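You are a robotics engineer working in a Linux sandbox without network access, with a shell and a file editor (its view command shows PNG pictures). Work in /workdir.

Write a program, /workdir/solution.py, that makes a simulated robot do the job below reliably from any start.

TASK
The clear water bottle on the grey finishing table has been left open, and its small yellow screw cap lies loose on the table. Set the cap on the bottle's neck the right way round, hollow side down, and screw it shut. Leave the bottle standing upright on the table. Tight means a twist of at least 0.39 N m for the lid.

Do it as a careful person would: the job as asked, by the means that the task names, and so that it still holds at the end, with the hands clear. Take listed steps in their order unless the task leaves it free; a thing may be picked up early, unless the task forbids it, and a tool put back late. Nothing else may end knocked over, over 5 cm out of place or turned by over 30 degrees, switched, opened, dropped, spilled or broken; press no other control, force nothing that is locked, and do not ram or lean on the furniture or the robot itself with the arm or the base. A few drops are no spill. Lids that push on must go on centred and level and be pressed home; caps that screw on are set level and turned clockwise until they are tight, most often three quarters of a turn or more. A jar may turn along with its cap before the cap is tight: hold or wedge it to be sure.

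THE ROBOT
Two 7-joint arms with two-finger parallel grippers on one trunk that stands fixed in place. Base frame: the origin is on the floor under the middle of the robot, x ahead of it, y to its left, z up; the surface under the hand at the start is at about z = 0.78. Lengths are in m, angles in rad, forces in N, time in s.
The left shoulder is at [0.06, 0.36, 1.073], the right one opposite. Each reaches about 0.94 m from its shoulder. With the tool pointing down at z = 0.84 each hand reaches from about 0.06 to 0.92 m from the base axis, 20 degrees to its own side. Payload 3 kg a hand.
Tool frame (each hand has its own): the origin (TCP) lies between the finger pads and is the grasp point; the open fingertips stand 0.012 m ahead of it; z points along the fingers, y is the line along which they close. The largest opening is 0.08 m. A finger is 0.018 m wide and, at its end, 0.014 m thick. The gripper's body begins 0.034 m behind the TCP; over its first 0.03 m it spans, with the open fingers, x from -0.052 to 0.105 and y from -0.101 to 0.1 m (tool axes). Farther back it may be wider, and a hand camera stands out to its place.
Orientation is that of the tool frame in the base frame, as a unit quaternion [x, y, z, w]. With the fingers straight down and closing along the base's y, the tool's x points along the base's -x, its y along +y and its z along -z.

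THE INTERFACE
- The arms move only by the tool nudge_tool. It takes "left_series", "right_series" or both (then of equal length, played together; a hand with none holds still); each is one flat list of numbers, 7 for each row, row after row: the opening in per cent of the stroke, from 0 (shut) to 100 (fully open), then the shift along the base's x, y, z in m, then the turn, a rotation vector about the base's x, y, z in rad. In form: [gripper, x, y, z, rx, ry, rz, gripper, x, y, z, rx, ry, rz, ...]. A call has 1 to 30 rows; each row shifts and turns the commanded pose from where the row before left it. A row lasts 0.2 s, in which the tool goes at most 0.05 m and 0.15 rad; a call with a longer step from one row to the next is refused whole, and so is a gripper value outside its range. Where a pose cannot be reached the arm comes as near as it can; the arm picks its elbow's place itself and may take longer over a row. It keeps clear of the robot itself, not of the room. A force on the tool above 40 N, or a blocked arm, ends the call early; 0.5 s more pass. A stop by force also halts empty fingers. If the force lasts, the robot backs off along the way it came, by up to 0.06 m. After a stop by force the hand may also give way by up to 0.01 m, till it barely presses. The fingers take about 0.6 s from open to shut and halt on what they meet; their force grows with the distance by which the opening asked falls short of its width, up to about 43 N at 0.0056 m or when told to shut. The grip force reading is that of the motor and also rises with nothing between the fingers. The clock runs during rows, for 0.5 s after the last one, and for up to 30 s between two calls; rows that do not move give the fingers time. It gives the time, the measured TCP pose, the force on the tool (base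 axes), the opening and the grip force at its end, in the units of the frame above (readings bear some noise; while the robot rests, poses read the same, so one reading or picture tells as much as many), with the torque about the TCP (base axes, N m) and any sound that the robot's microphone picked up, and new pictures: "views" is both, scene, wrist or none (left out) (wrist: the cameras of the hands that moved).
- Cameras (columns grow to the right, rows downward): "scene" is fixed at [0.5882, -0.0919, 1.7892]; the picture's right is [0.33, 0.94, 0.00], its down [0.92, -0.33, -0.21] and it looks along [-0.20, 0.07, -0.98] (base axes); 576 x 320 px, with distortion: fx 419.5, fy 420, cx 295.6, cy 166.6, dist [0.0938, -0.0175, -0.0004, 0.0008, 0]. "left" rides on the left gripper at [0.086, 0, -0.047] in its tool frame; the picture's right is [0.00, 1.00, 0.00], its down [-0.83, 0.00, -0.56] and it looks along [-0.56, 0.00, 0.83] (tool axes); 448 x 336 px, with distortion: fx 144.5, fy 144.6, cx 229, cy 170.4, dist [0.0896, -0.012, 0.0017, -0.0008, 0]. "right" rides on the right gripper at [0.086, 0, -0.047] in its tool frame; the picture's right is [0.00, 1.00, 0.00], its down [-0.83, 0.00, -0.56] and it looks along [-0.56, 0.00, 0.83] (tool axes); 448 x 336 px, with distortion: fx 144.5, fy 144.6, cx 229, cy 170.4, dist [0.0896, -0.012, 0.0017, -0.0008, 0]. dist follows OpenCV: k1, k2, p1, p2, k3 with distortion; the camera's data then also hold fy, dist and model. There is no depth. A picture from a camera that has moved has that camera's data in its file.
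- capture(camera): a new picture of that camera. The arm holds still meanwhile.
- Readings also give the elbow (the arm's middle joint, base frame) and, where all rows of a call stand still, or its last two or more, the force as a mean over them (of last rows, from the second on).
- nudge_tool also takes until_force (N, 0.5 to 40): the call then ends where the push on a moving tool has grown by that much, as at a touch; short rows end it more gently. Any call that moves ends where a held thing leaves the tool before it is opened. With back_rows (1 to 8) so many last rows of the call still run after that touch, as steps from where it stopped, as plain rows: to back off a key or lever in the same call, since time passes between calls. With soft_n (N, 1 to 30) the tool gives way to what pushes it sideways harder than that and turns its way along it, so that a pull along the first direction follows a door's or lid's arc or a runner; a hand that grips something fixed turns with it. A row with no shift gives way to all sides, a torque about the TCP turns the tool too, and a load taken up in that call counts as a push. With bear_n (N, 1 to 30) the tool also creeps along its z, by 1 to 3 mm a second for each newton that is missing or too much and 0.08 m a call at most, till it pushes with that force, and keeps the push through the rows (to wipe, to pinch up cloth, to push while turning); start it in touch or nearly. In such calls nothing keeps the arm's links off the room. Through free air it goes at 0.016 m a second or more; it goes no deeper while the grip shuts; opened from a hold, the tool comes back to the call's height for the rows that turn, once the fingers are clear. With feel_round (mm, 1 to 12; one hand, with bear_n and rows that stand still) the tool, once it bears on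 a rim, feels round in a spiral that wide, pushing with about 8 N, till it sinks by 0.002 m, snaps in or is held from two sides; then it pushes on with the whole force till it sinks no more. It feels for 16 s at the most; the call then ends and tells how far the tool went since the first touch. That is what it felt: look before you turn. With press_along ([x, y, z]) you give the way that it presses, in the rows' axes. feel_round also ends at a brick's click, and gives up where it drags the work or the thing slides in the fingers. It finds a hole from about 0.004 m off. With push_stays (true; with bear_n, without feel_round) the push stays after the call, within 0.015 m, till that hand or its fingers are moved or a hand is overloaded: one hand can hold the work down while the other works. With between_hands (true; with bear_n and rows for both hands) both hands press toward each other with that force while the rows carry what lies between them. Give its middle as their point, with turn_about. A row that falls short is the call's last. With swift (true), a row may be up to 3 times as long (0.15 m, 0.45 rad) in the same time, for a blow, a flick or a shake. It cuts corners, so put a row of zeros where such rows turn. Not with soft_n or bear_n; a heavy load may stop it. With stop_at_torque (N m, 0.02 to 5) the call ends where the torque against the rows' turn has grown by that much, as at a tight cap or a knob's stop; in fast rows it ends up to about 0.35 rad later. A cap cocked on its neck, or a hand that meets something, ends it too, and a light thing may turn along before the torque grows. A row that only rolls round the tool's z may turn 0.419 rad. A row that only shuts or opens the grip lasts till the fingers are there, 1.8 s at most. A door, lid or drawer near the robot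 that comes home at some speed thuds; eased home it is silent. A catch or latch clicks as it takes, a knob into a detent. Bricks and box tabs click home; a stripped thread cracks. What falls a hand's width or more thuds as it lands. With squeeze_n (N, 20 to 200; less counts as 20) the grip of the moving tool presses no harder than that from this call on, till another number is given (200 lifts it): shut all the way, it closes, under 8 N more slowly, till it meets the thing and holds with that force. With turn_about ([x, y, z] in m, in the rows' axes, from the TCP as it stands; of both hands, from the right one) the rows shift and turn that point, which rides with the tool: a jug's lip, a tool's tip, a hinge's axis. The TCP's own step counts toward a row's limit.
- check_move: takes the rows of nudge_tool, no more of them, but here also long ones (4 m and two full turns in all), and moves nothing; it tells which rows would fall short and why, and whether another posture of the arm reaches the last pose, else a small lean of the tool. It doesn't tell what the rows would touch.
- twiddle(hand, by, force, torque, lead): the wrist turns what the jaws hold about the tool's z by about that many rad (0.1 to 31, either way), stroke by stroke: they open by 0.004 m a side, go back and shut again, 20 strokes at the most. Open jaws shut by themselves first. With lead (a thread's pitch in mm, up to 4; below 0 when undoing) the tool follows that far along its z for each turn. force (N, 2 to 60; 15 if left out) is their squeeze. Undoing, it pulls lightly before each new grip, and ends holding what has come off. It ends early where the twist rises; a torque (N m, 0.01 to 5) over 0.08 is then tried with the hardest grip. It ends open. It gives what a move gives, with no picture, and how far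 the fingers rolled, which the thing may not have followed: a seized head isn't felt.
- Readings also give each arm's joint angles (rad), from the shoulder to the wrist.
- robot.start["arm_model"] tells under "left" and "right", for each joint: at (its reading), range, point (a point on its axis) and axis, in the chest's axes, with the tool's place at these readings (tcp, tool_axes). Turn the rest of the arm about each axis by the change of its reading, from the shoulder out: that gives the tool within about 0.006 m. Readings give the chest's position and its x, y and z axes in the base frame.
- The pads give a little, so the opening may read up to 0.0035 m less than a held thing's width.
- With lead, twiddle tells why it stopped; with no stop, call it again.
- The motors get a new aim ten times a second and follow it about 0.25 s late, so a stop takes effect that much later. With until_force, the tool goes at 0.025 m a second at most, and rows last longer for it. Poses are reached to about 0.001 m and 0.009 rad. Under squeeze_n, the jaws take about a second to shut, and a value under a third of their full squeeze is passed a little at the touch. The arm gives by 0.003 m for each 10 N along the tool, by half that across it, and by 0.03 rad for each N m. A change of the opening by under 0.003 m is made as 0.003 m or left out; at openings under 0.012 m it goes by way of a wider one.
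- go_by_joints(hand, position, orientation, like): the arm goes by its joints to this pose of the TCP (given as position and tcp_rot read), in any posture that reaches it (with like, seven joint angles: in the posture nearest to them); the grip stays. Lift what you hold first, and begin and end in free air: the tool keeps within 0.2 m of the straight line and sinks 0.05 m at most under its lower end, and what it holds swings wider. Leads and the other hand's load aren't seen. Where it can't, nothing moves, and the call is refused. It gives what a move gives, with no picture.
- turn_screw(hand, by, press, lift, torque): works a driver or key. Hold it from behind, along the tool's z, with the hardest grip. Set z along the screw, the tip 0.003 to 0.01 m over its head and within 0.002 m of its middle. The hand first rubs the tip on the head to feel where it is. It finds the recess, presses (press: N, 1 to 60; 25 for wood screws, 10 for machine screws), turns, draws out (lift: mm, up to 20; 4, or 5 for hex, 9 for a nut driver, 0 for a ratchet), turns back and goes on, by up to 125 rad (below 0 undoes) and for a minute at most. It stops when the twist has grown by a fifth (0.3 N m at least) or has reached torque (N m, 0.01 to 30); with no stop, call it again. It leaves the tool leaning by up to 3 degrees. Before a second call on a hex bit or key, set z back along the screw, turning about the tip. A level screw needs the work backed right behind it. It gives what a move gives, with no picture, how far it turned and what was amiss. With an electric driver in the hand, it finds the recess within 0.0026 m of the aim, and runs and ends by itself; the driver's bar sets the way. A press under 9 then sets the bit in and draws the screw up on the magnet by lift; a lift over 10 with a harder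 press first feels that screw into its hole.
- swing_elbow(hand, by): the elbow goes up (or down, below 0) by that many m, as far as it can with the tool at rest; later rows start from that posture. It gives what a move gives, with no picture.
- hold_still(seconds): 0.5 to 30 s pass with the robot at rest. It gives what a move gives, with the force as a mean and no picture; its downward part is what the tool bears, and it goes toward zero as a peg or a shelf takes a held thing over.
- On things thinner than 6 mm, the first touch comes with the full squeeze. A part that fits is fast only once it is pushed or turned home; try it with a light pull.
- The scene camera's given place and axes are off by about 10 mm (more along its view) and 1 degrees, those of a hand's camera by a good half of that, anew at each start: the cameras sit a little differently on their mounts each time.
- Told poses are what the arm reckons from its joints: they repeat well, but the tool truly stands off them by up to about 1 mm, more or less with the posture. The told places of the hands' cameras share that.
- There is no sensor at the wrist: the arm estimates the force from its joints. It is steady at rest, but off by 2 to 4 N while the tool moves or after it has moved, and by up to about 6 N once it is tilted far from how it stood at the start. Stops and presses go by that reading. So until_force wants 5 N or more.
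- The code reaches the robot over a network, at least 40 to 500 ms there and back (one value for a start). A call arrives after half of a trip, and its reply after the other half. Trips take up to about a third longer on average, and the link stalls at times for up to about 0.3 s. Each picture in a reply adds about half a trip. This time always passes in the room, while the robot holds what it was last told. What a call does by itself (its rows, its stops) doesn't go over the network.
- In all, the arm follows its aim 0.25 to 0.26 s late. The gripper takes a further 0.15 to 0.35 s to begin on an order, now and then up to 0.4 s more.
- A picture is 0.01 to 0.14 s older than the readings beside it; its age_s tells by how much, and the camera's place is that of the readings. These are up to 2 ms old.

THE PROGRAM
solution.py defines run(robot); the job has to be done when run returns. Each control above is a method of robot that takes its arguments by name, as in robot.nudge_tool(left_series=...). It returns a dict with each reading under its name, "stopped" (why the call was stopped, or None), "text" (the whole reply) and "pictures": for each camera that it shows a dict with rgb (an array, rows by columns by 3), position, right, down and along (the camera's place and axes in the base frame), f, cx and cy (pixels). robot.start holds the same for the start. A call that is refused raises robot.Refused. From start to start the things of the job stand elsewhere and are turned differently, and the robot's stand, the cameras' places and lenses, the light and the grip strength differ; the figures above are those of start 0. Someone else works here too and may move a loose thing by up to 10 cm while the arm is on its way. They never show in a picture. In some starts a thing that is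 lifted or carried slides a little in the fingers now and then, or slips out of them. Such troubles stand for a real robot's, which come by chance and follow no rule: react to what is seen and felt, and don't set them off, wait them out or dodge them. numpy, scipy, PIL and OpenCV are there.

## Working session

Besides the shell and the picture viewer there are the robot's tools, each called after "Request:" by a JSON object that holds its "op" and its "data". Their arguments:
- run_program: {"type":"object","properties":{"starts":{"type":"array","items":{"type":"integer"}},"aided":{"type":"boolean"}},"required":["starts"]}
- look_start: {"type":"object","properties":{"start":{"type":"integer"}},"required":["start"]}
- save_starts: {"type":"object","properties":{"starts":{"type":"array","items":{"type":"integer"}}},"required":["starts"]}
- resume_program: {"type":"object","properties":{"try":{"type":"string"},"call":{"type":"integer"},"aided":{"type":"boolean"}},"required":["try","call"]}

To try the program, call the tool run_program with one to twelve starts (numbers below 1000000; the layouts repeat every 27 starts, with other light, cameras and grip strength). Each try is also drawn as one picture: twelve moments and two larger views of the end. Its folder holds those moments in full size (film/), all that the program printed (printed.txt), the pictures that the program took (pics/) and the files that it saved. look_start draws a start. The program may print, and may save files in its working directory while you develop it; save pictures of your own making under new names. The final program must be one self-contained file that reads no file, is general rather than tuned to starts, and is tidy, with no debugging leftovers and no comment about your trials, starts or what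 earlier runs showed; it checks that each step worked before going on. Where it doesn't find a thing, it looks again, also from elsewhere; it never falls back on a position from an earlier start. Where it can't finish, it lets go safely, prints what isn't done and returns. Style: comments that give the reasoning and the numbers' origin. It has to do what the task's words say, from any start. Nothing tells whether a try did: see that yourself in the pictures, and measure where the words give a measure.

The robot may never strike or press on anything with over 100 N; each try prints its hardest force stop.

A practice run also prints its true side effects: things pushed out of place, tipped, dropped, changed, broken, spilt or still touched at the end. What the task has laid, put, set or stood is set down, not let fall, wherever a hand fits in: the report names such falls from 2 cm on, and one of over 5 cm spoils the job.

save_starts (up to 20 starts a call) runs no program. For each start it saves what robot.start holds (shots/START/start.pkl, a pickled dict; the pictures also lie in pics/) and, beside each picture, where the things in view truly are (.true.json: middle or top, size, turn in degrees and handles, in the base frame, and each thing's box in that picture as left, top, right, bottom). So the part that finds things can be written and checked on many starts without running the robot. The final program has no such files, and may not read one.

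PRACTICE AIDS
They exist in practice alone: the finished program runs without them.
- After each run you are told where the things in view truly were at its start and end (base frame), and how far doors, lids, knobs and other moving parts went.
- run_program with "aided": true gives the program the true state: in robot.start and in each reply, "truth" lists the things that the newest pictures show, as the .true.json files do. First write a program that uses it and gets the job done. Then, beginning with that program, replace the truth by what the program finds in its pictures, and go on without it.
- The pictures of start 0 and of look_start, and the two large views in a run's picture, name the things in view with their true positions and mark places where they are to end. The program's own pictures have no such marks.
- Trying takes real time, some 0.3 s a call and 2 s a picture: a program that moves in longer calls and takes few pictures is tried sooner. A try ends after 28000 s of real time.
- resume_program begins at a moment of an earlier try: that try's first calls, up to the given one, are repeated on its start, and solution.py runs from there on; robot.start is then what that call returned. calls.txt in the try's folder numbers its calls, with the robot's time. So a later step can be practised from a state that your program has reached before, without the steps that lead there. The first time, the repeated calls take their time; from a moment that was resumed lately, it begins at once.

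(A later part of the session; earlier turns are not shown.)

View /tmp/ends2.png

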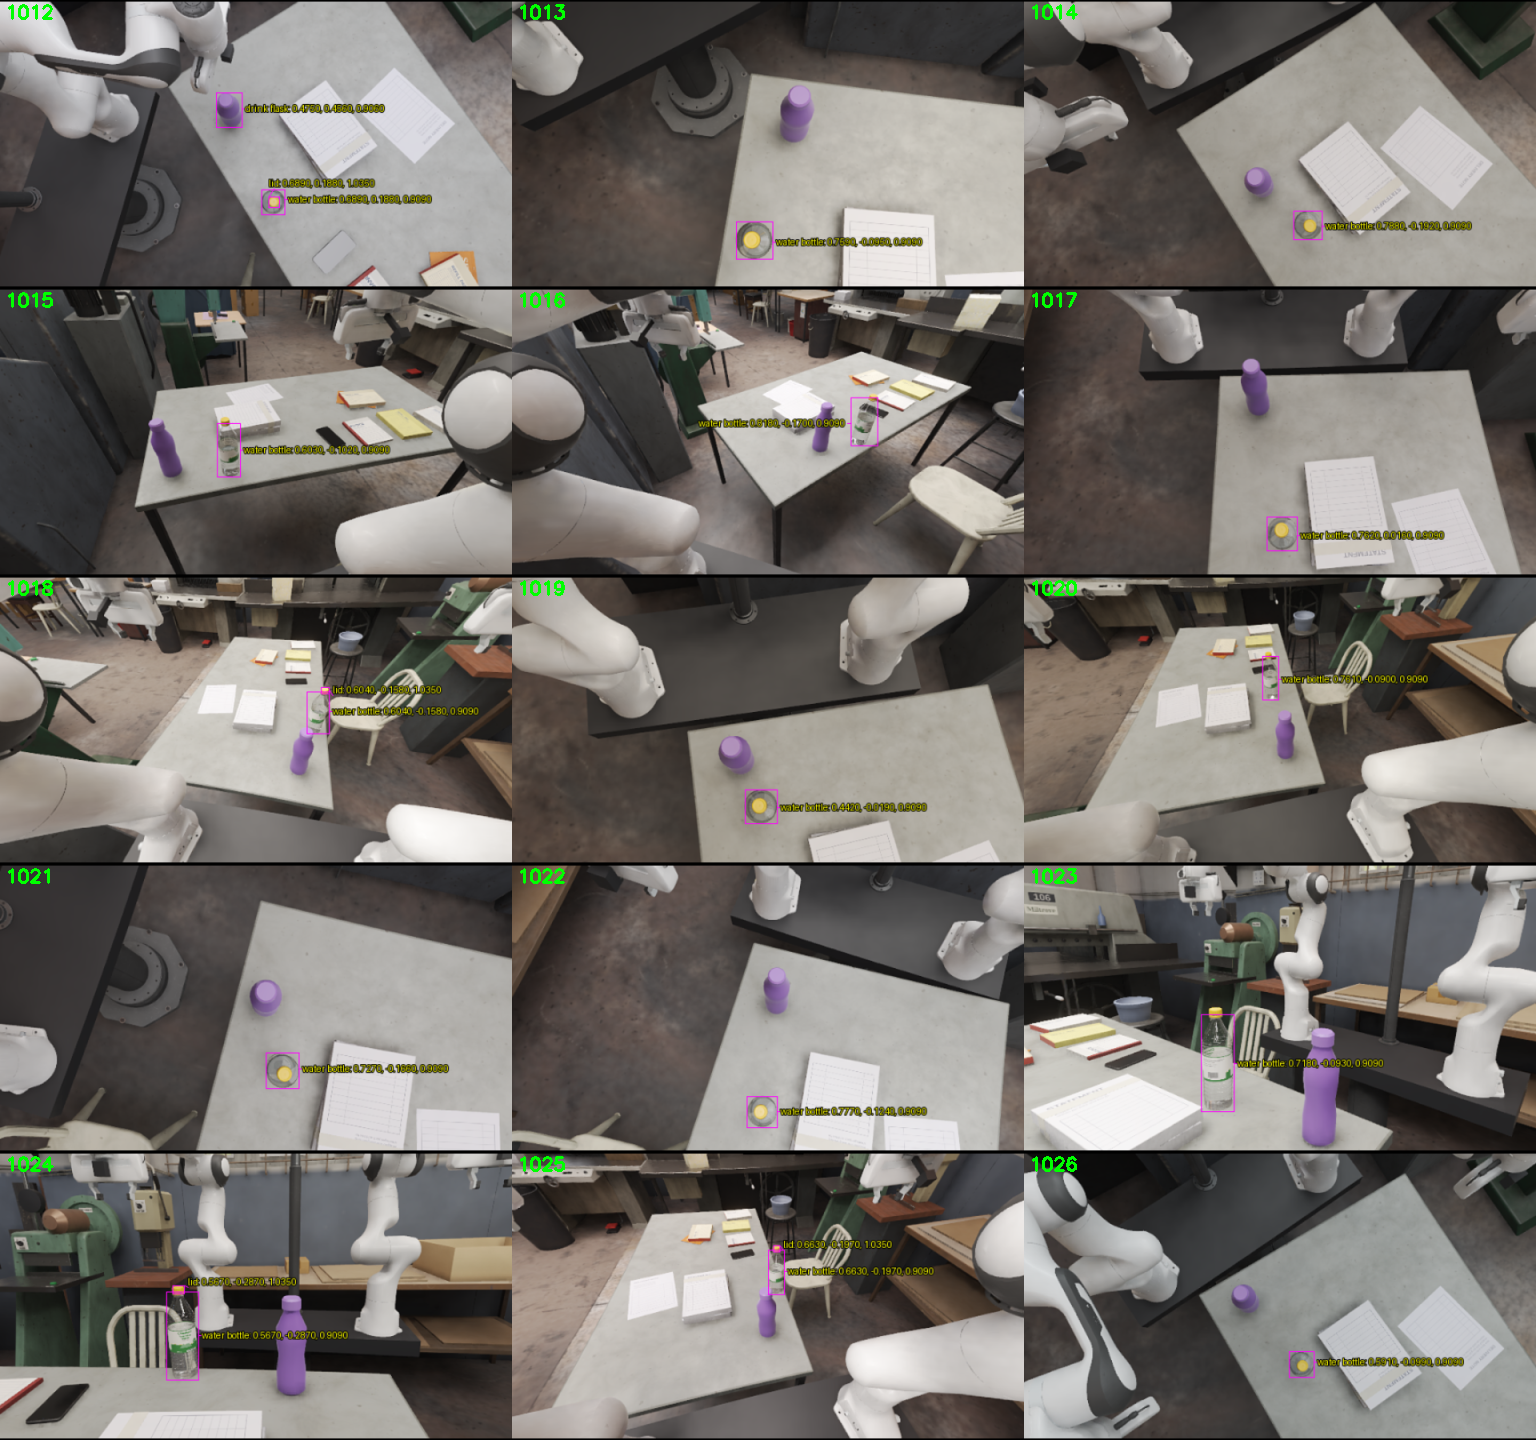

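View /tmp/ends.png

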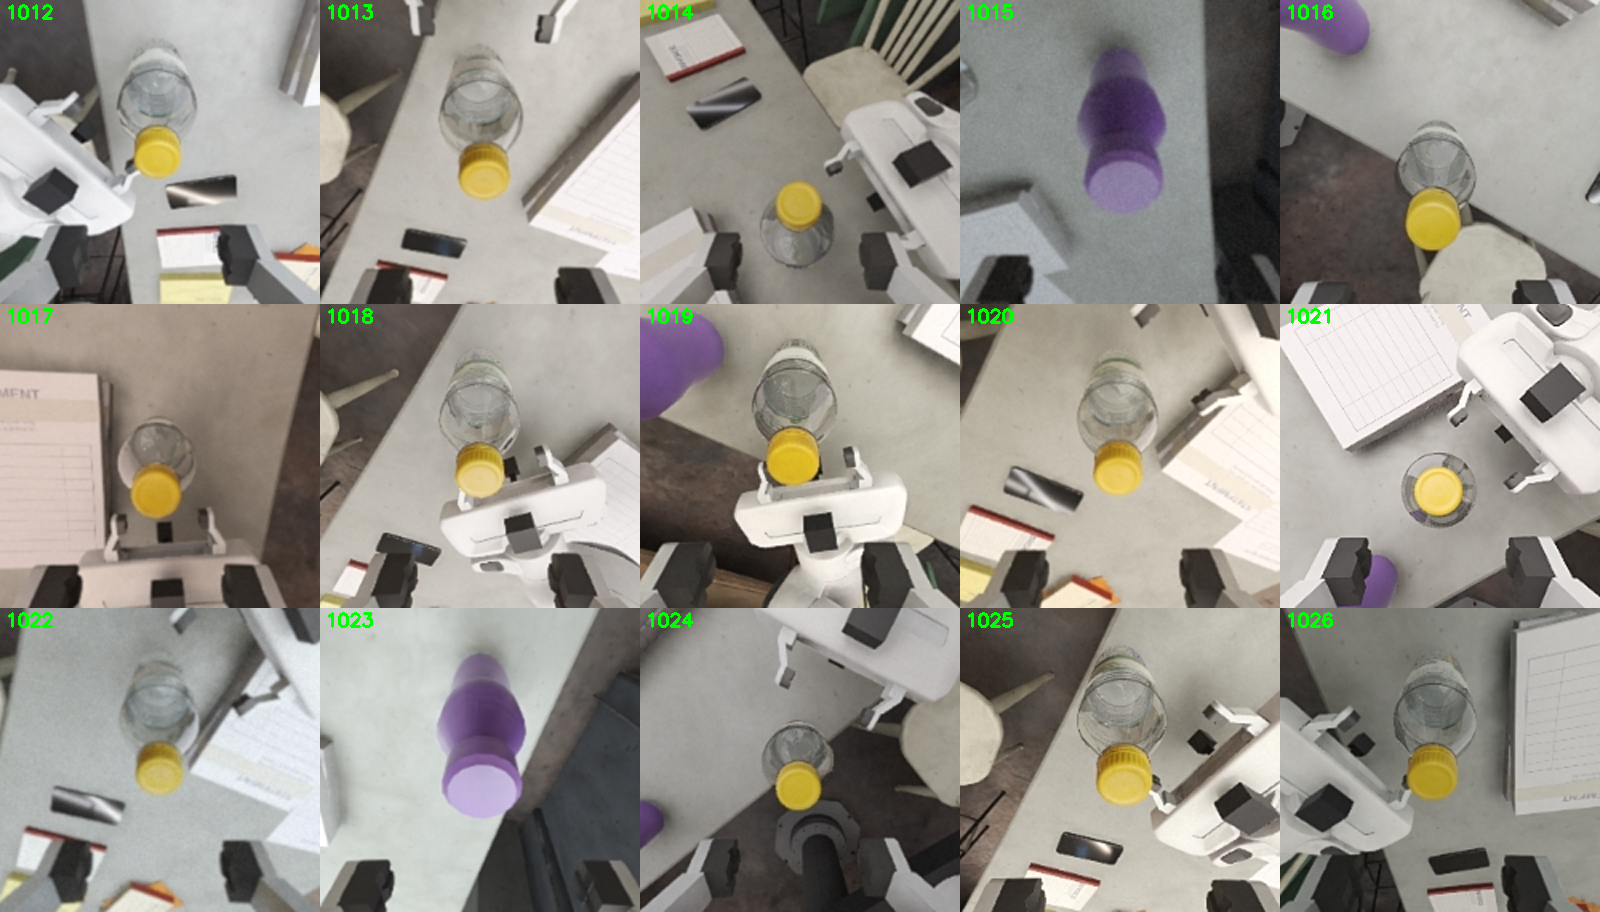

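View /tmp/s1013.png

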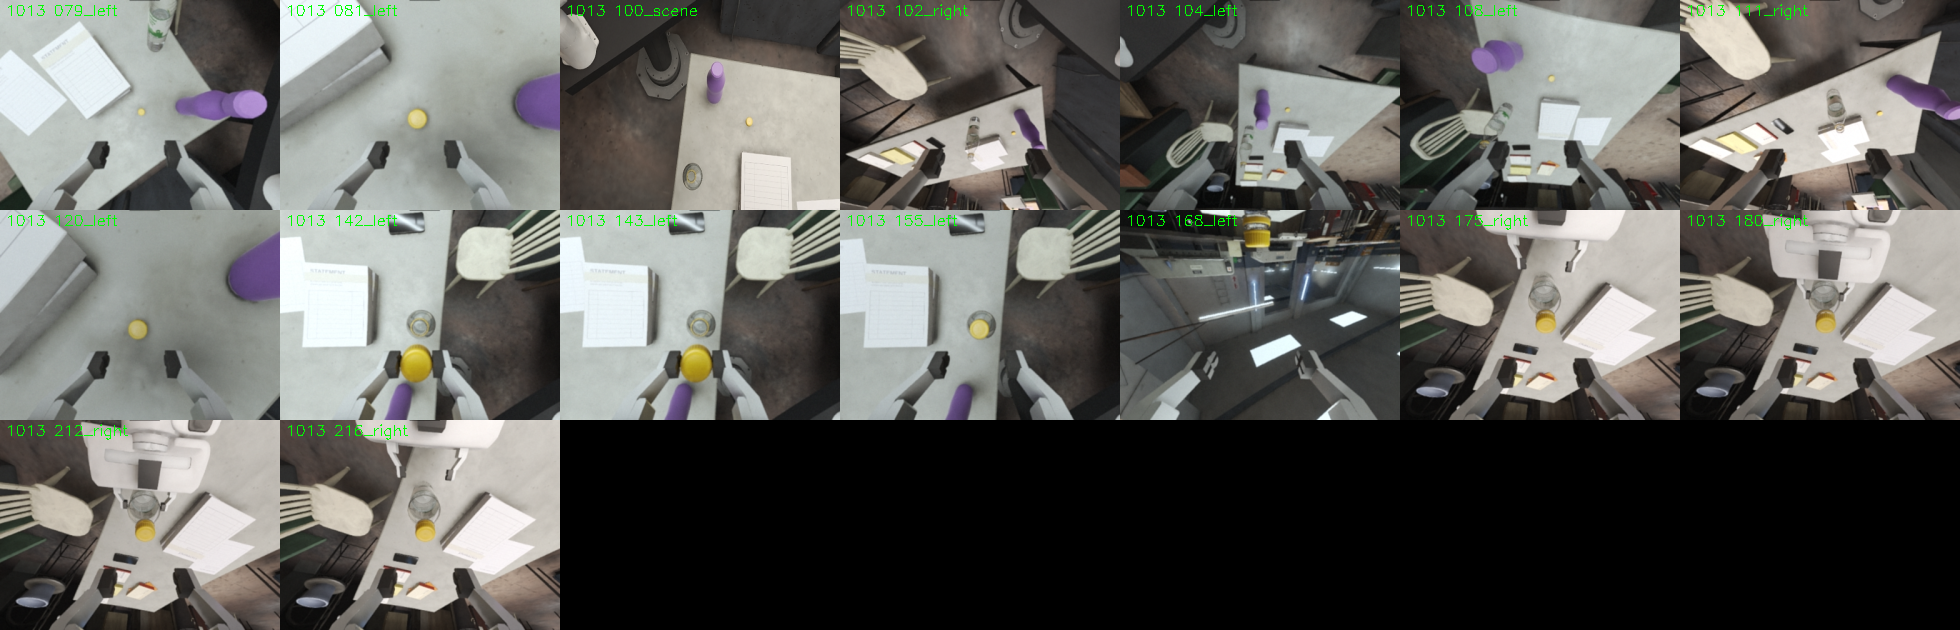

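View /tmp/s1015.png

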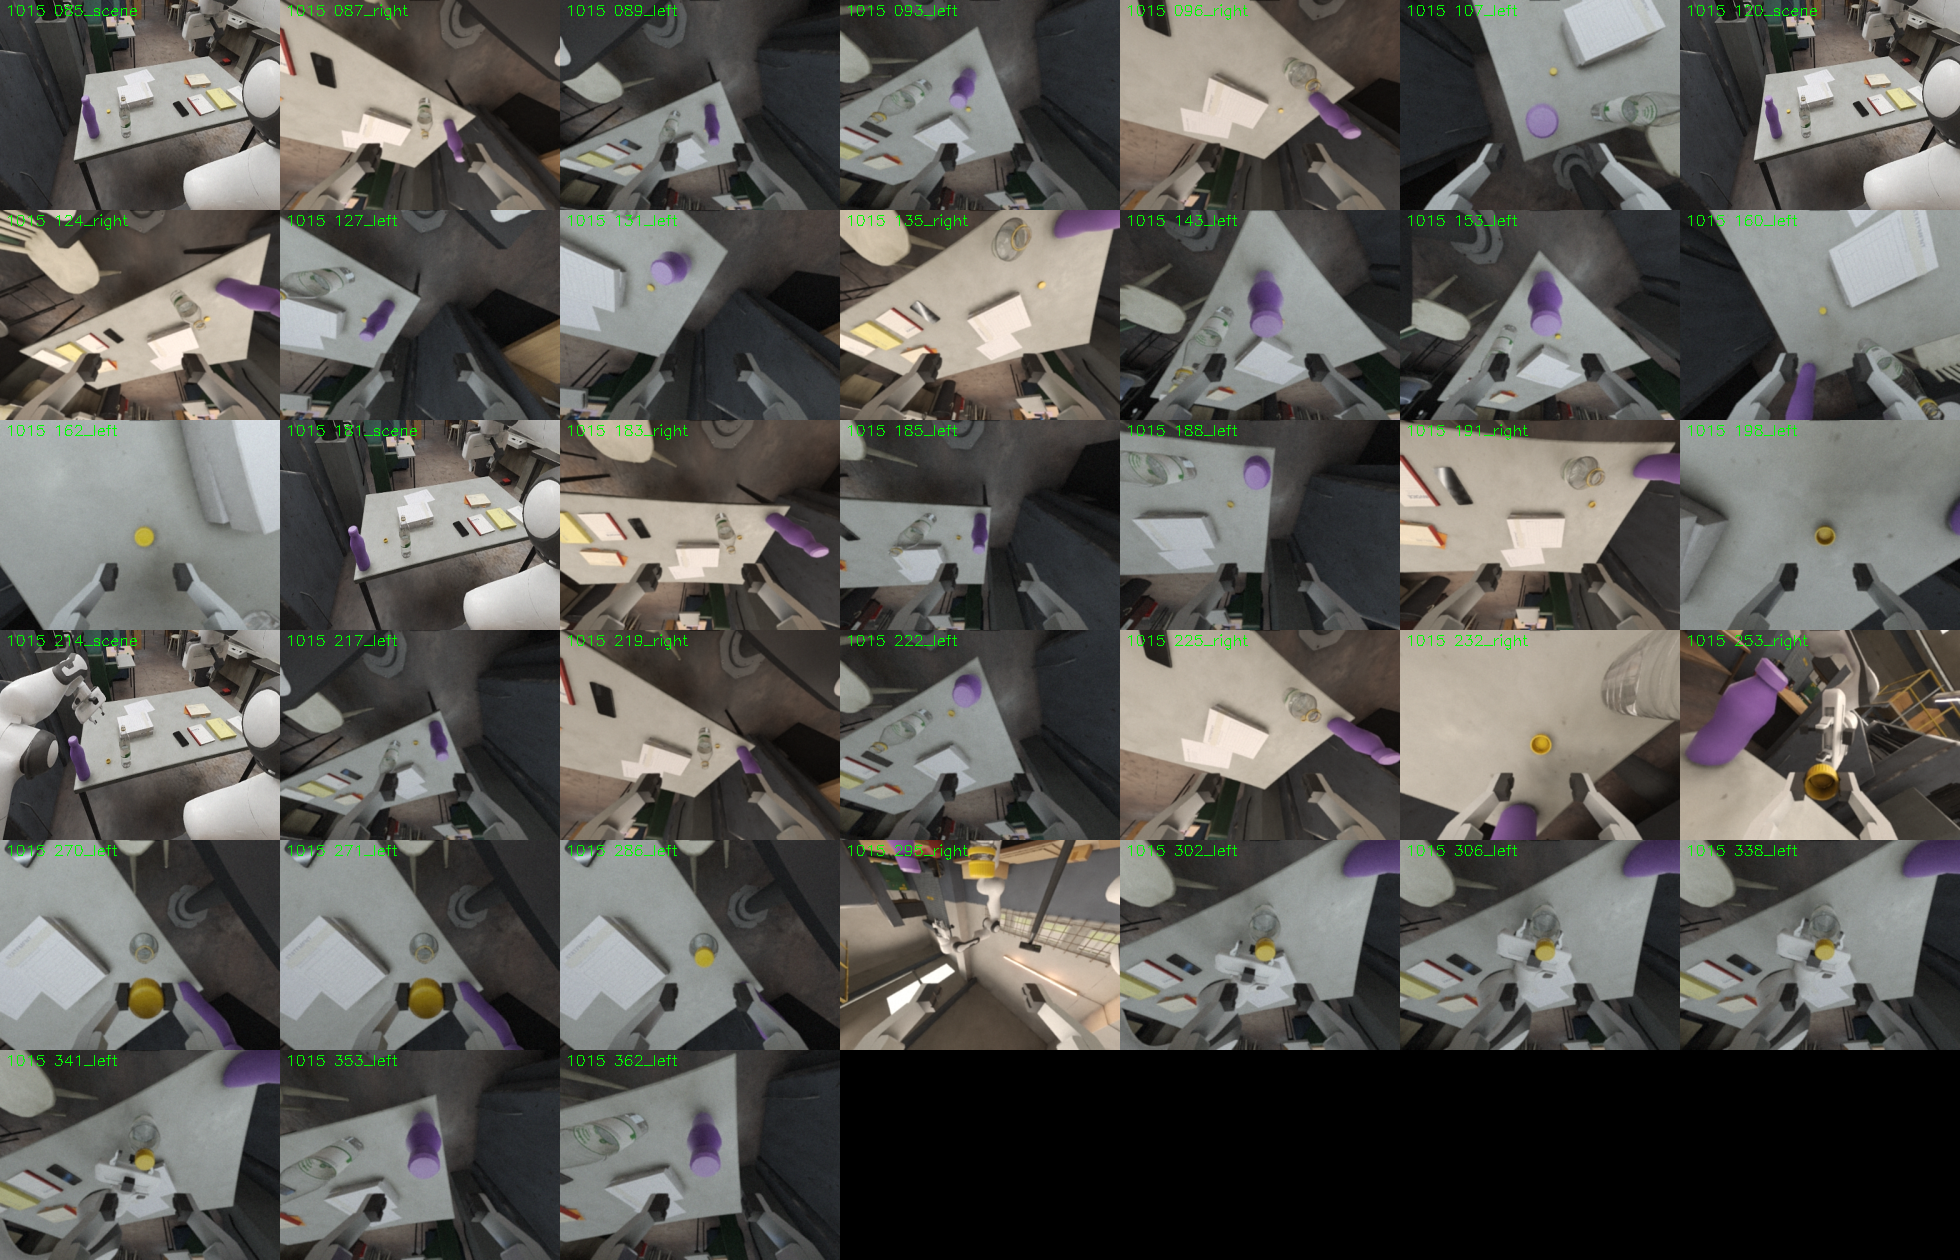

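View /tmp/s1021.png

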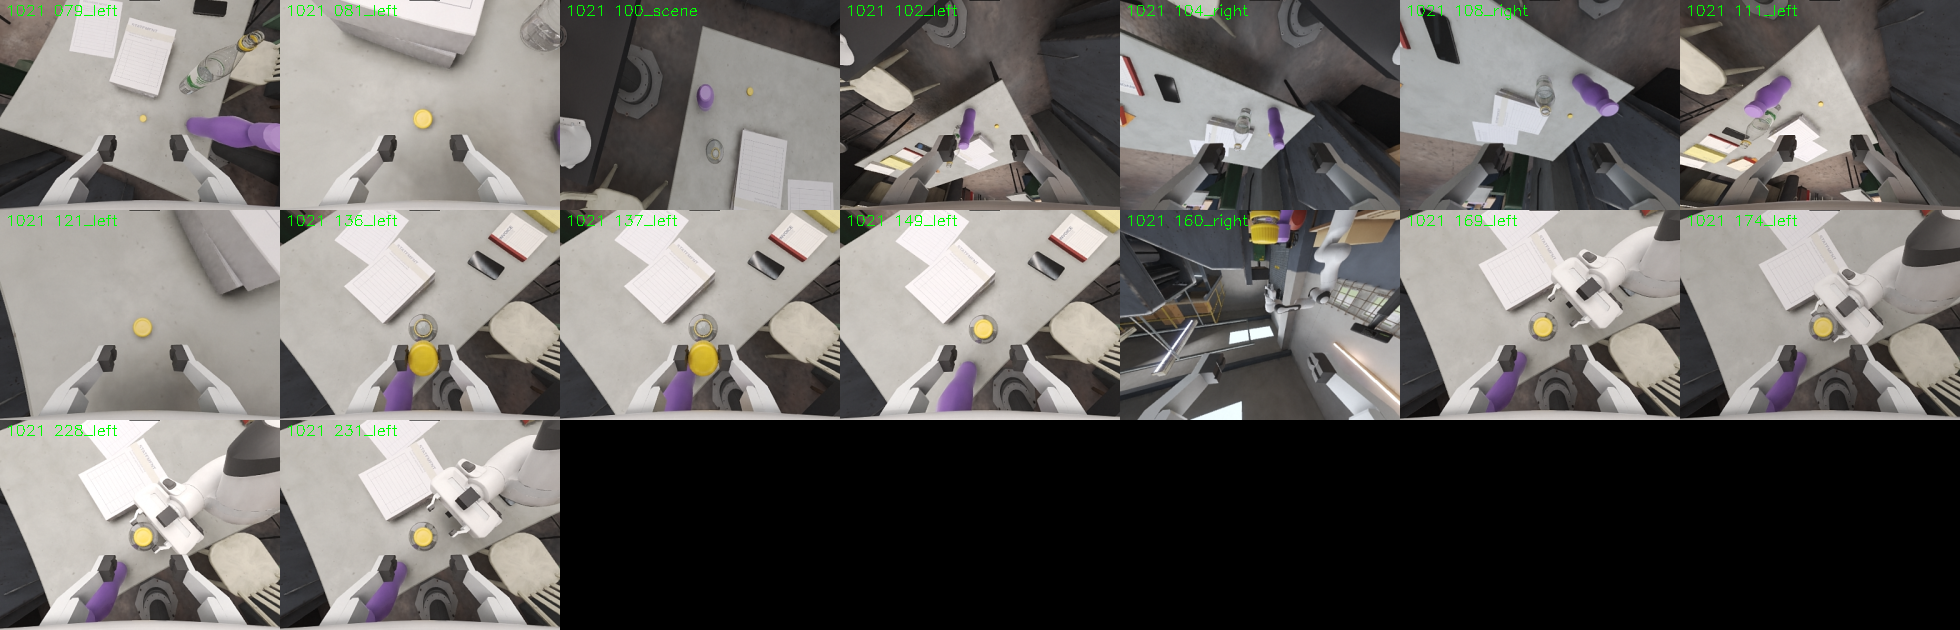

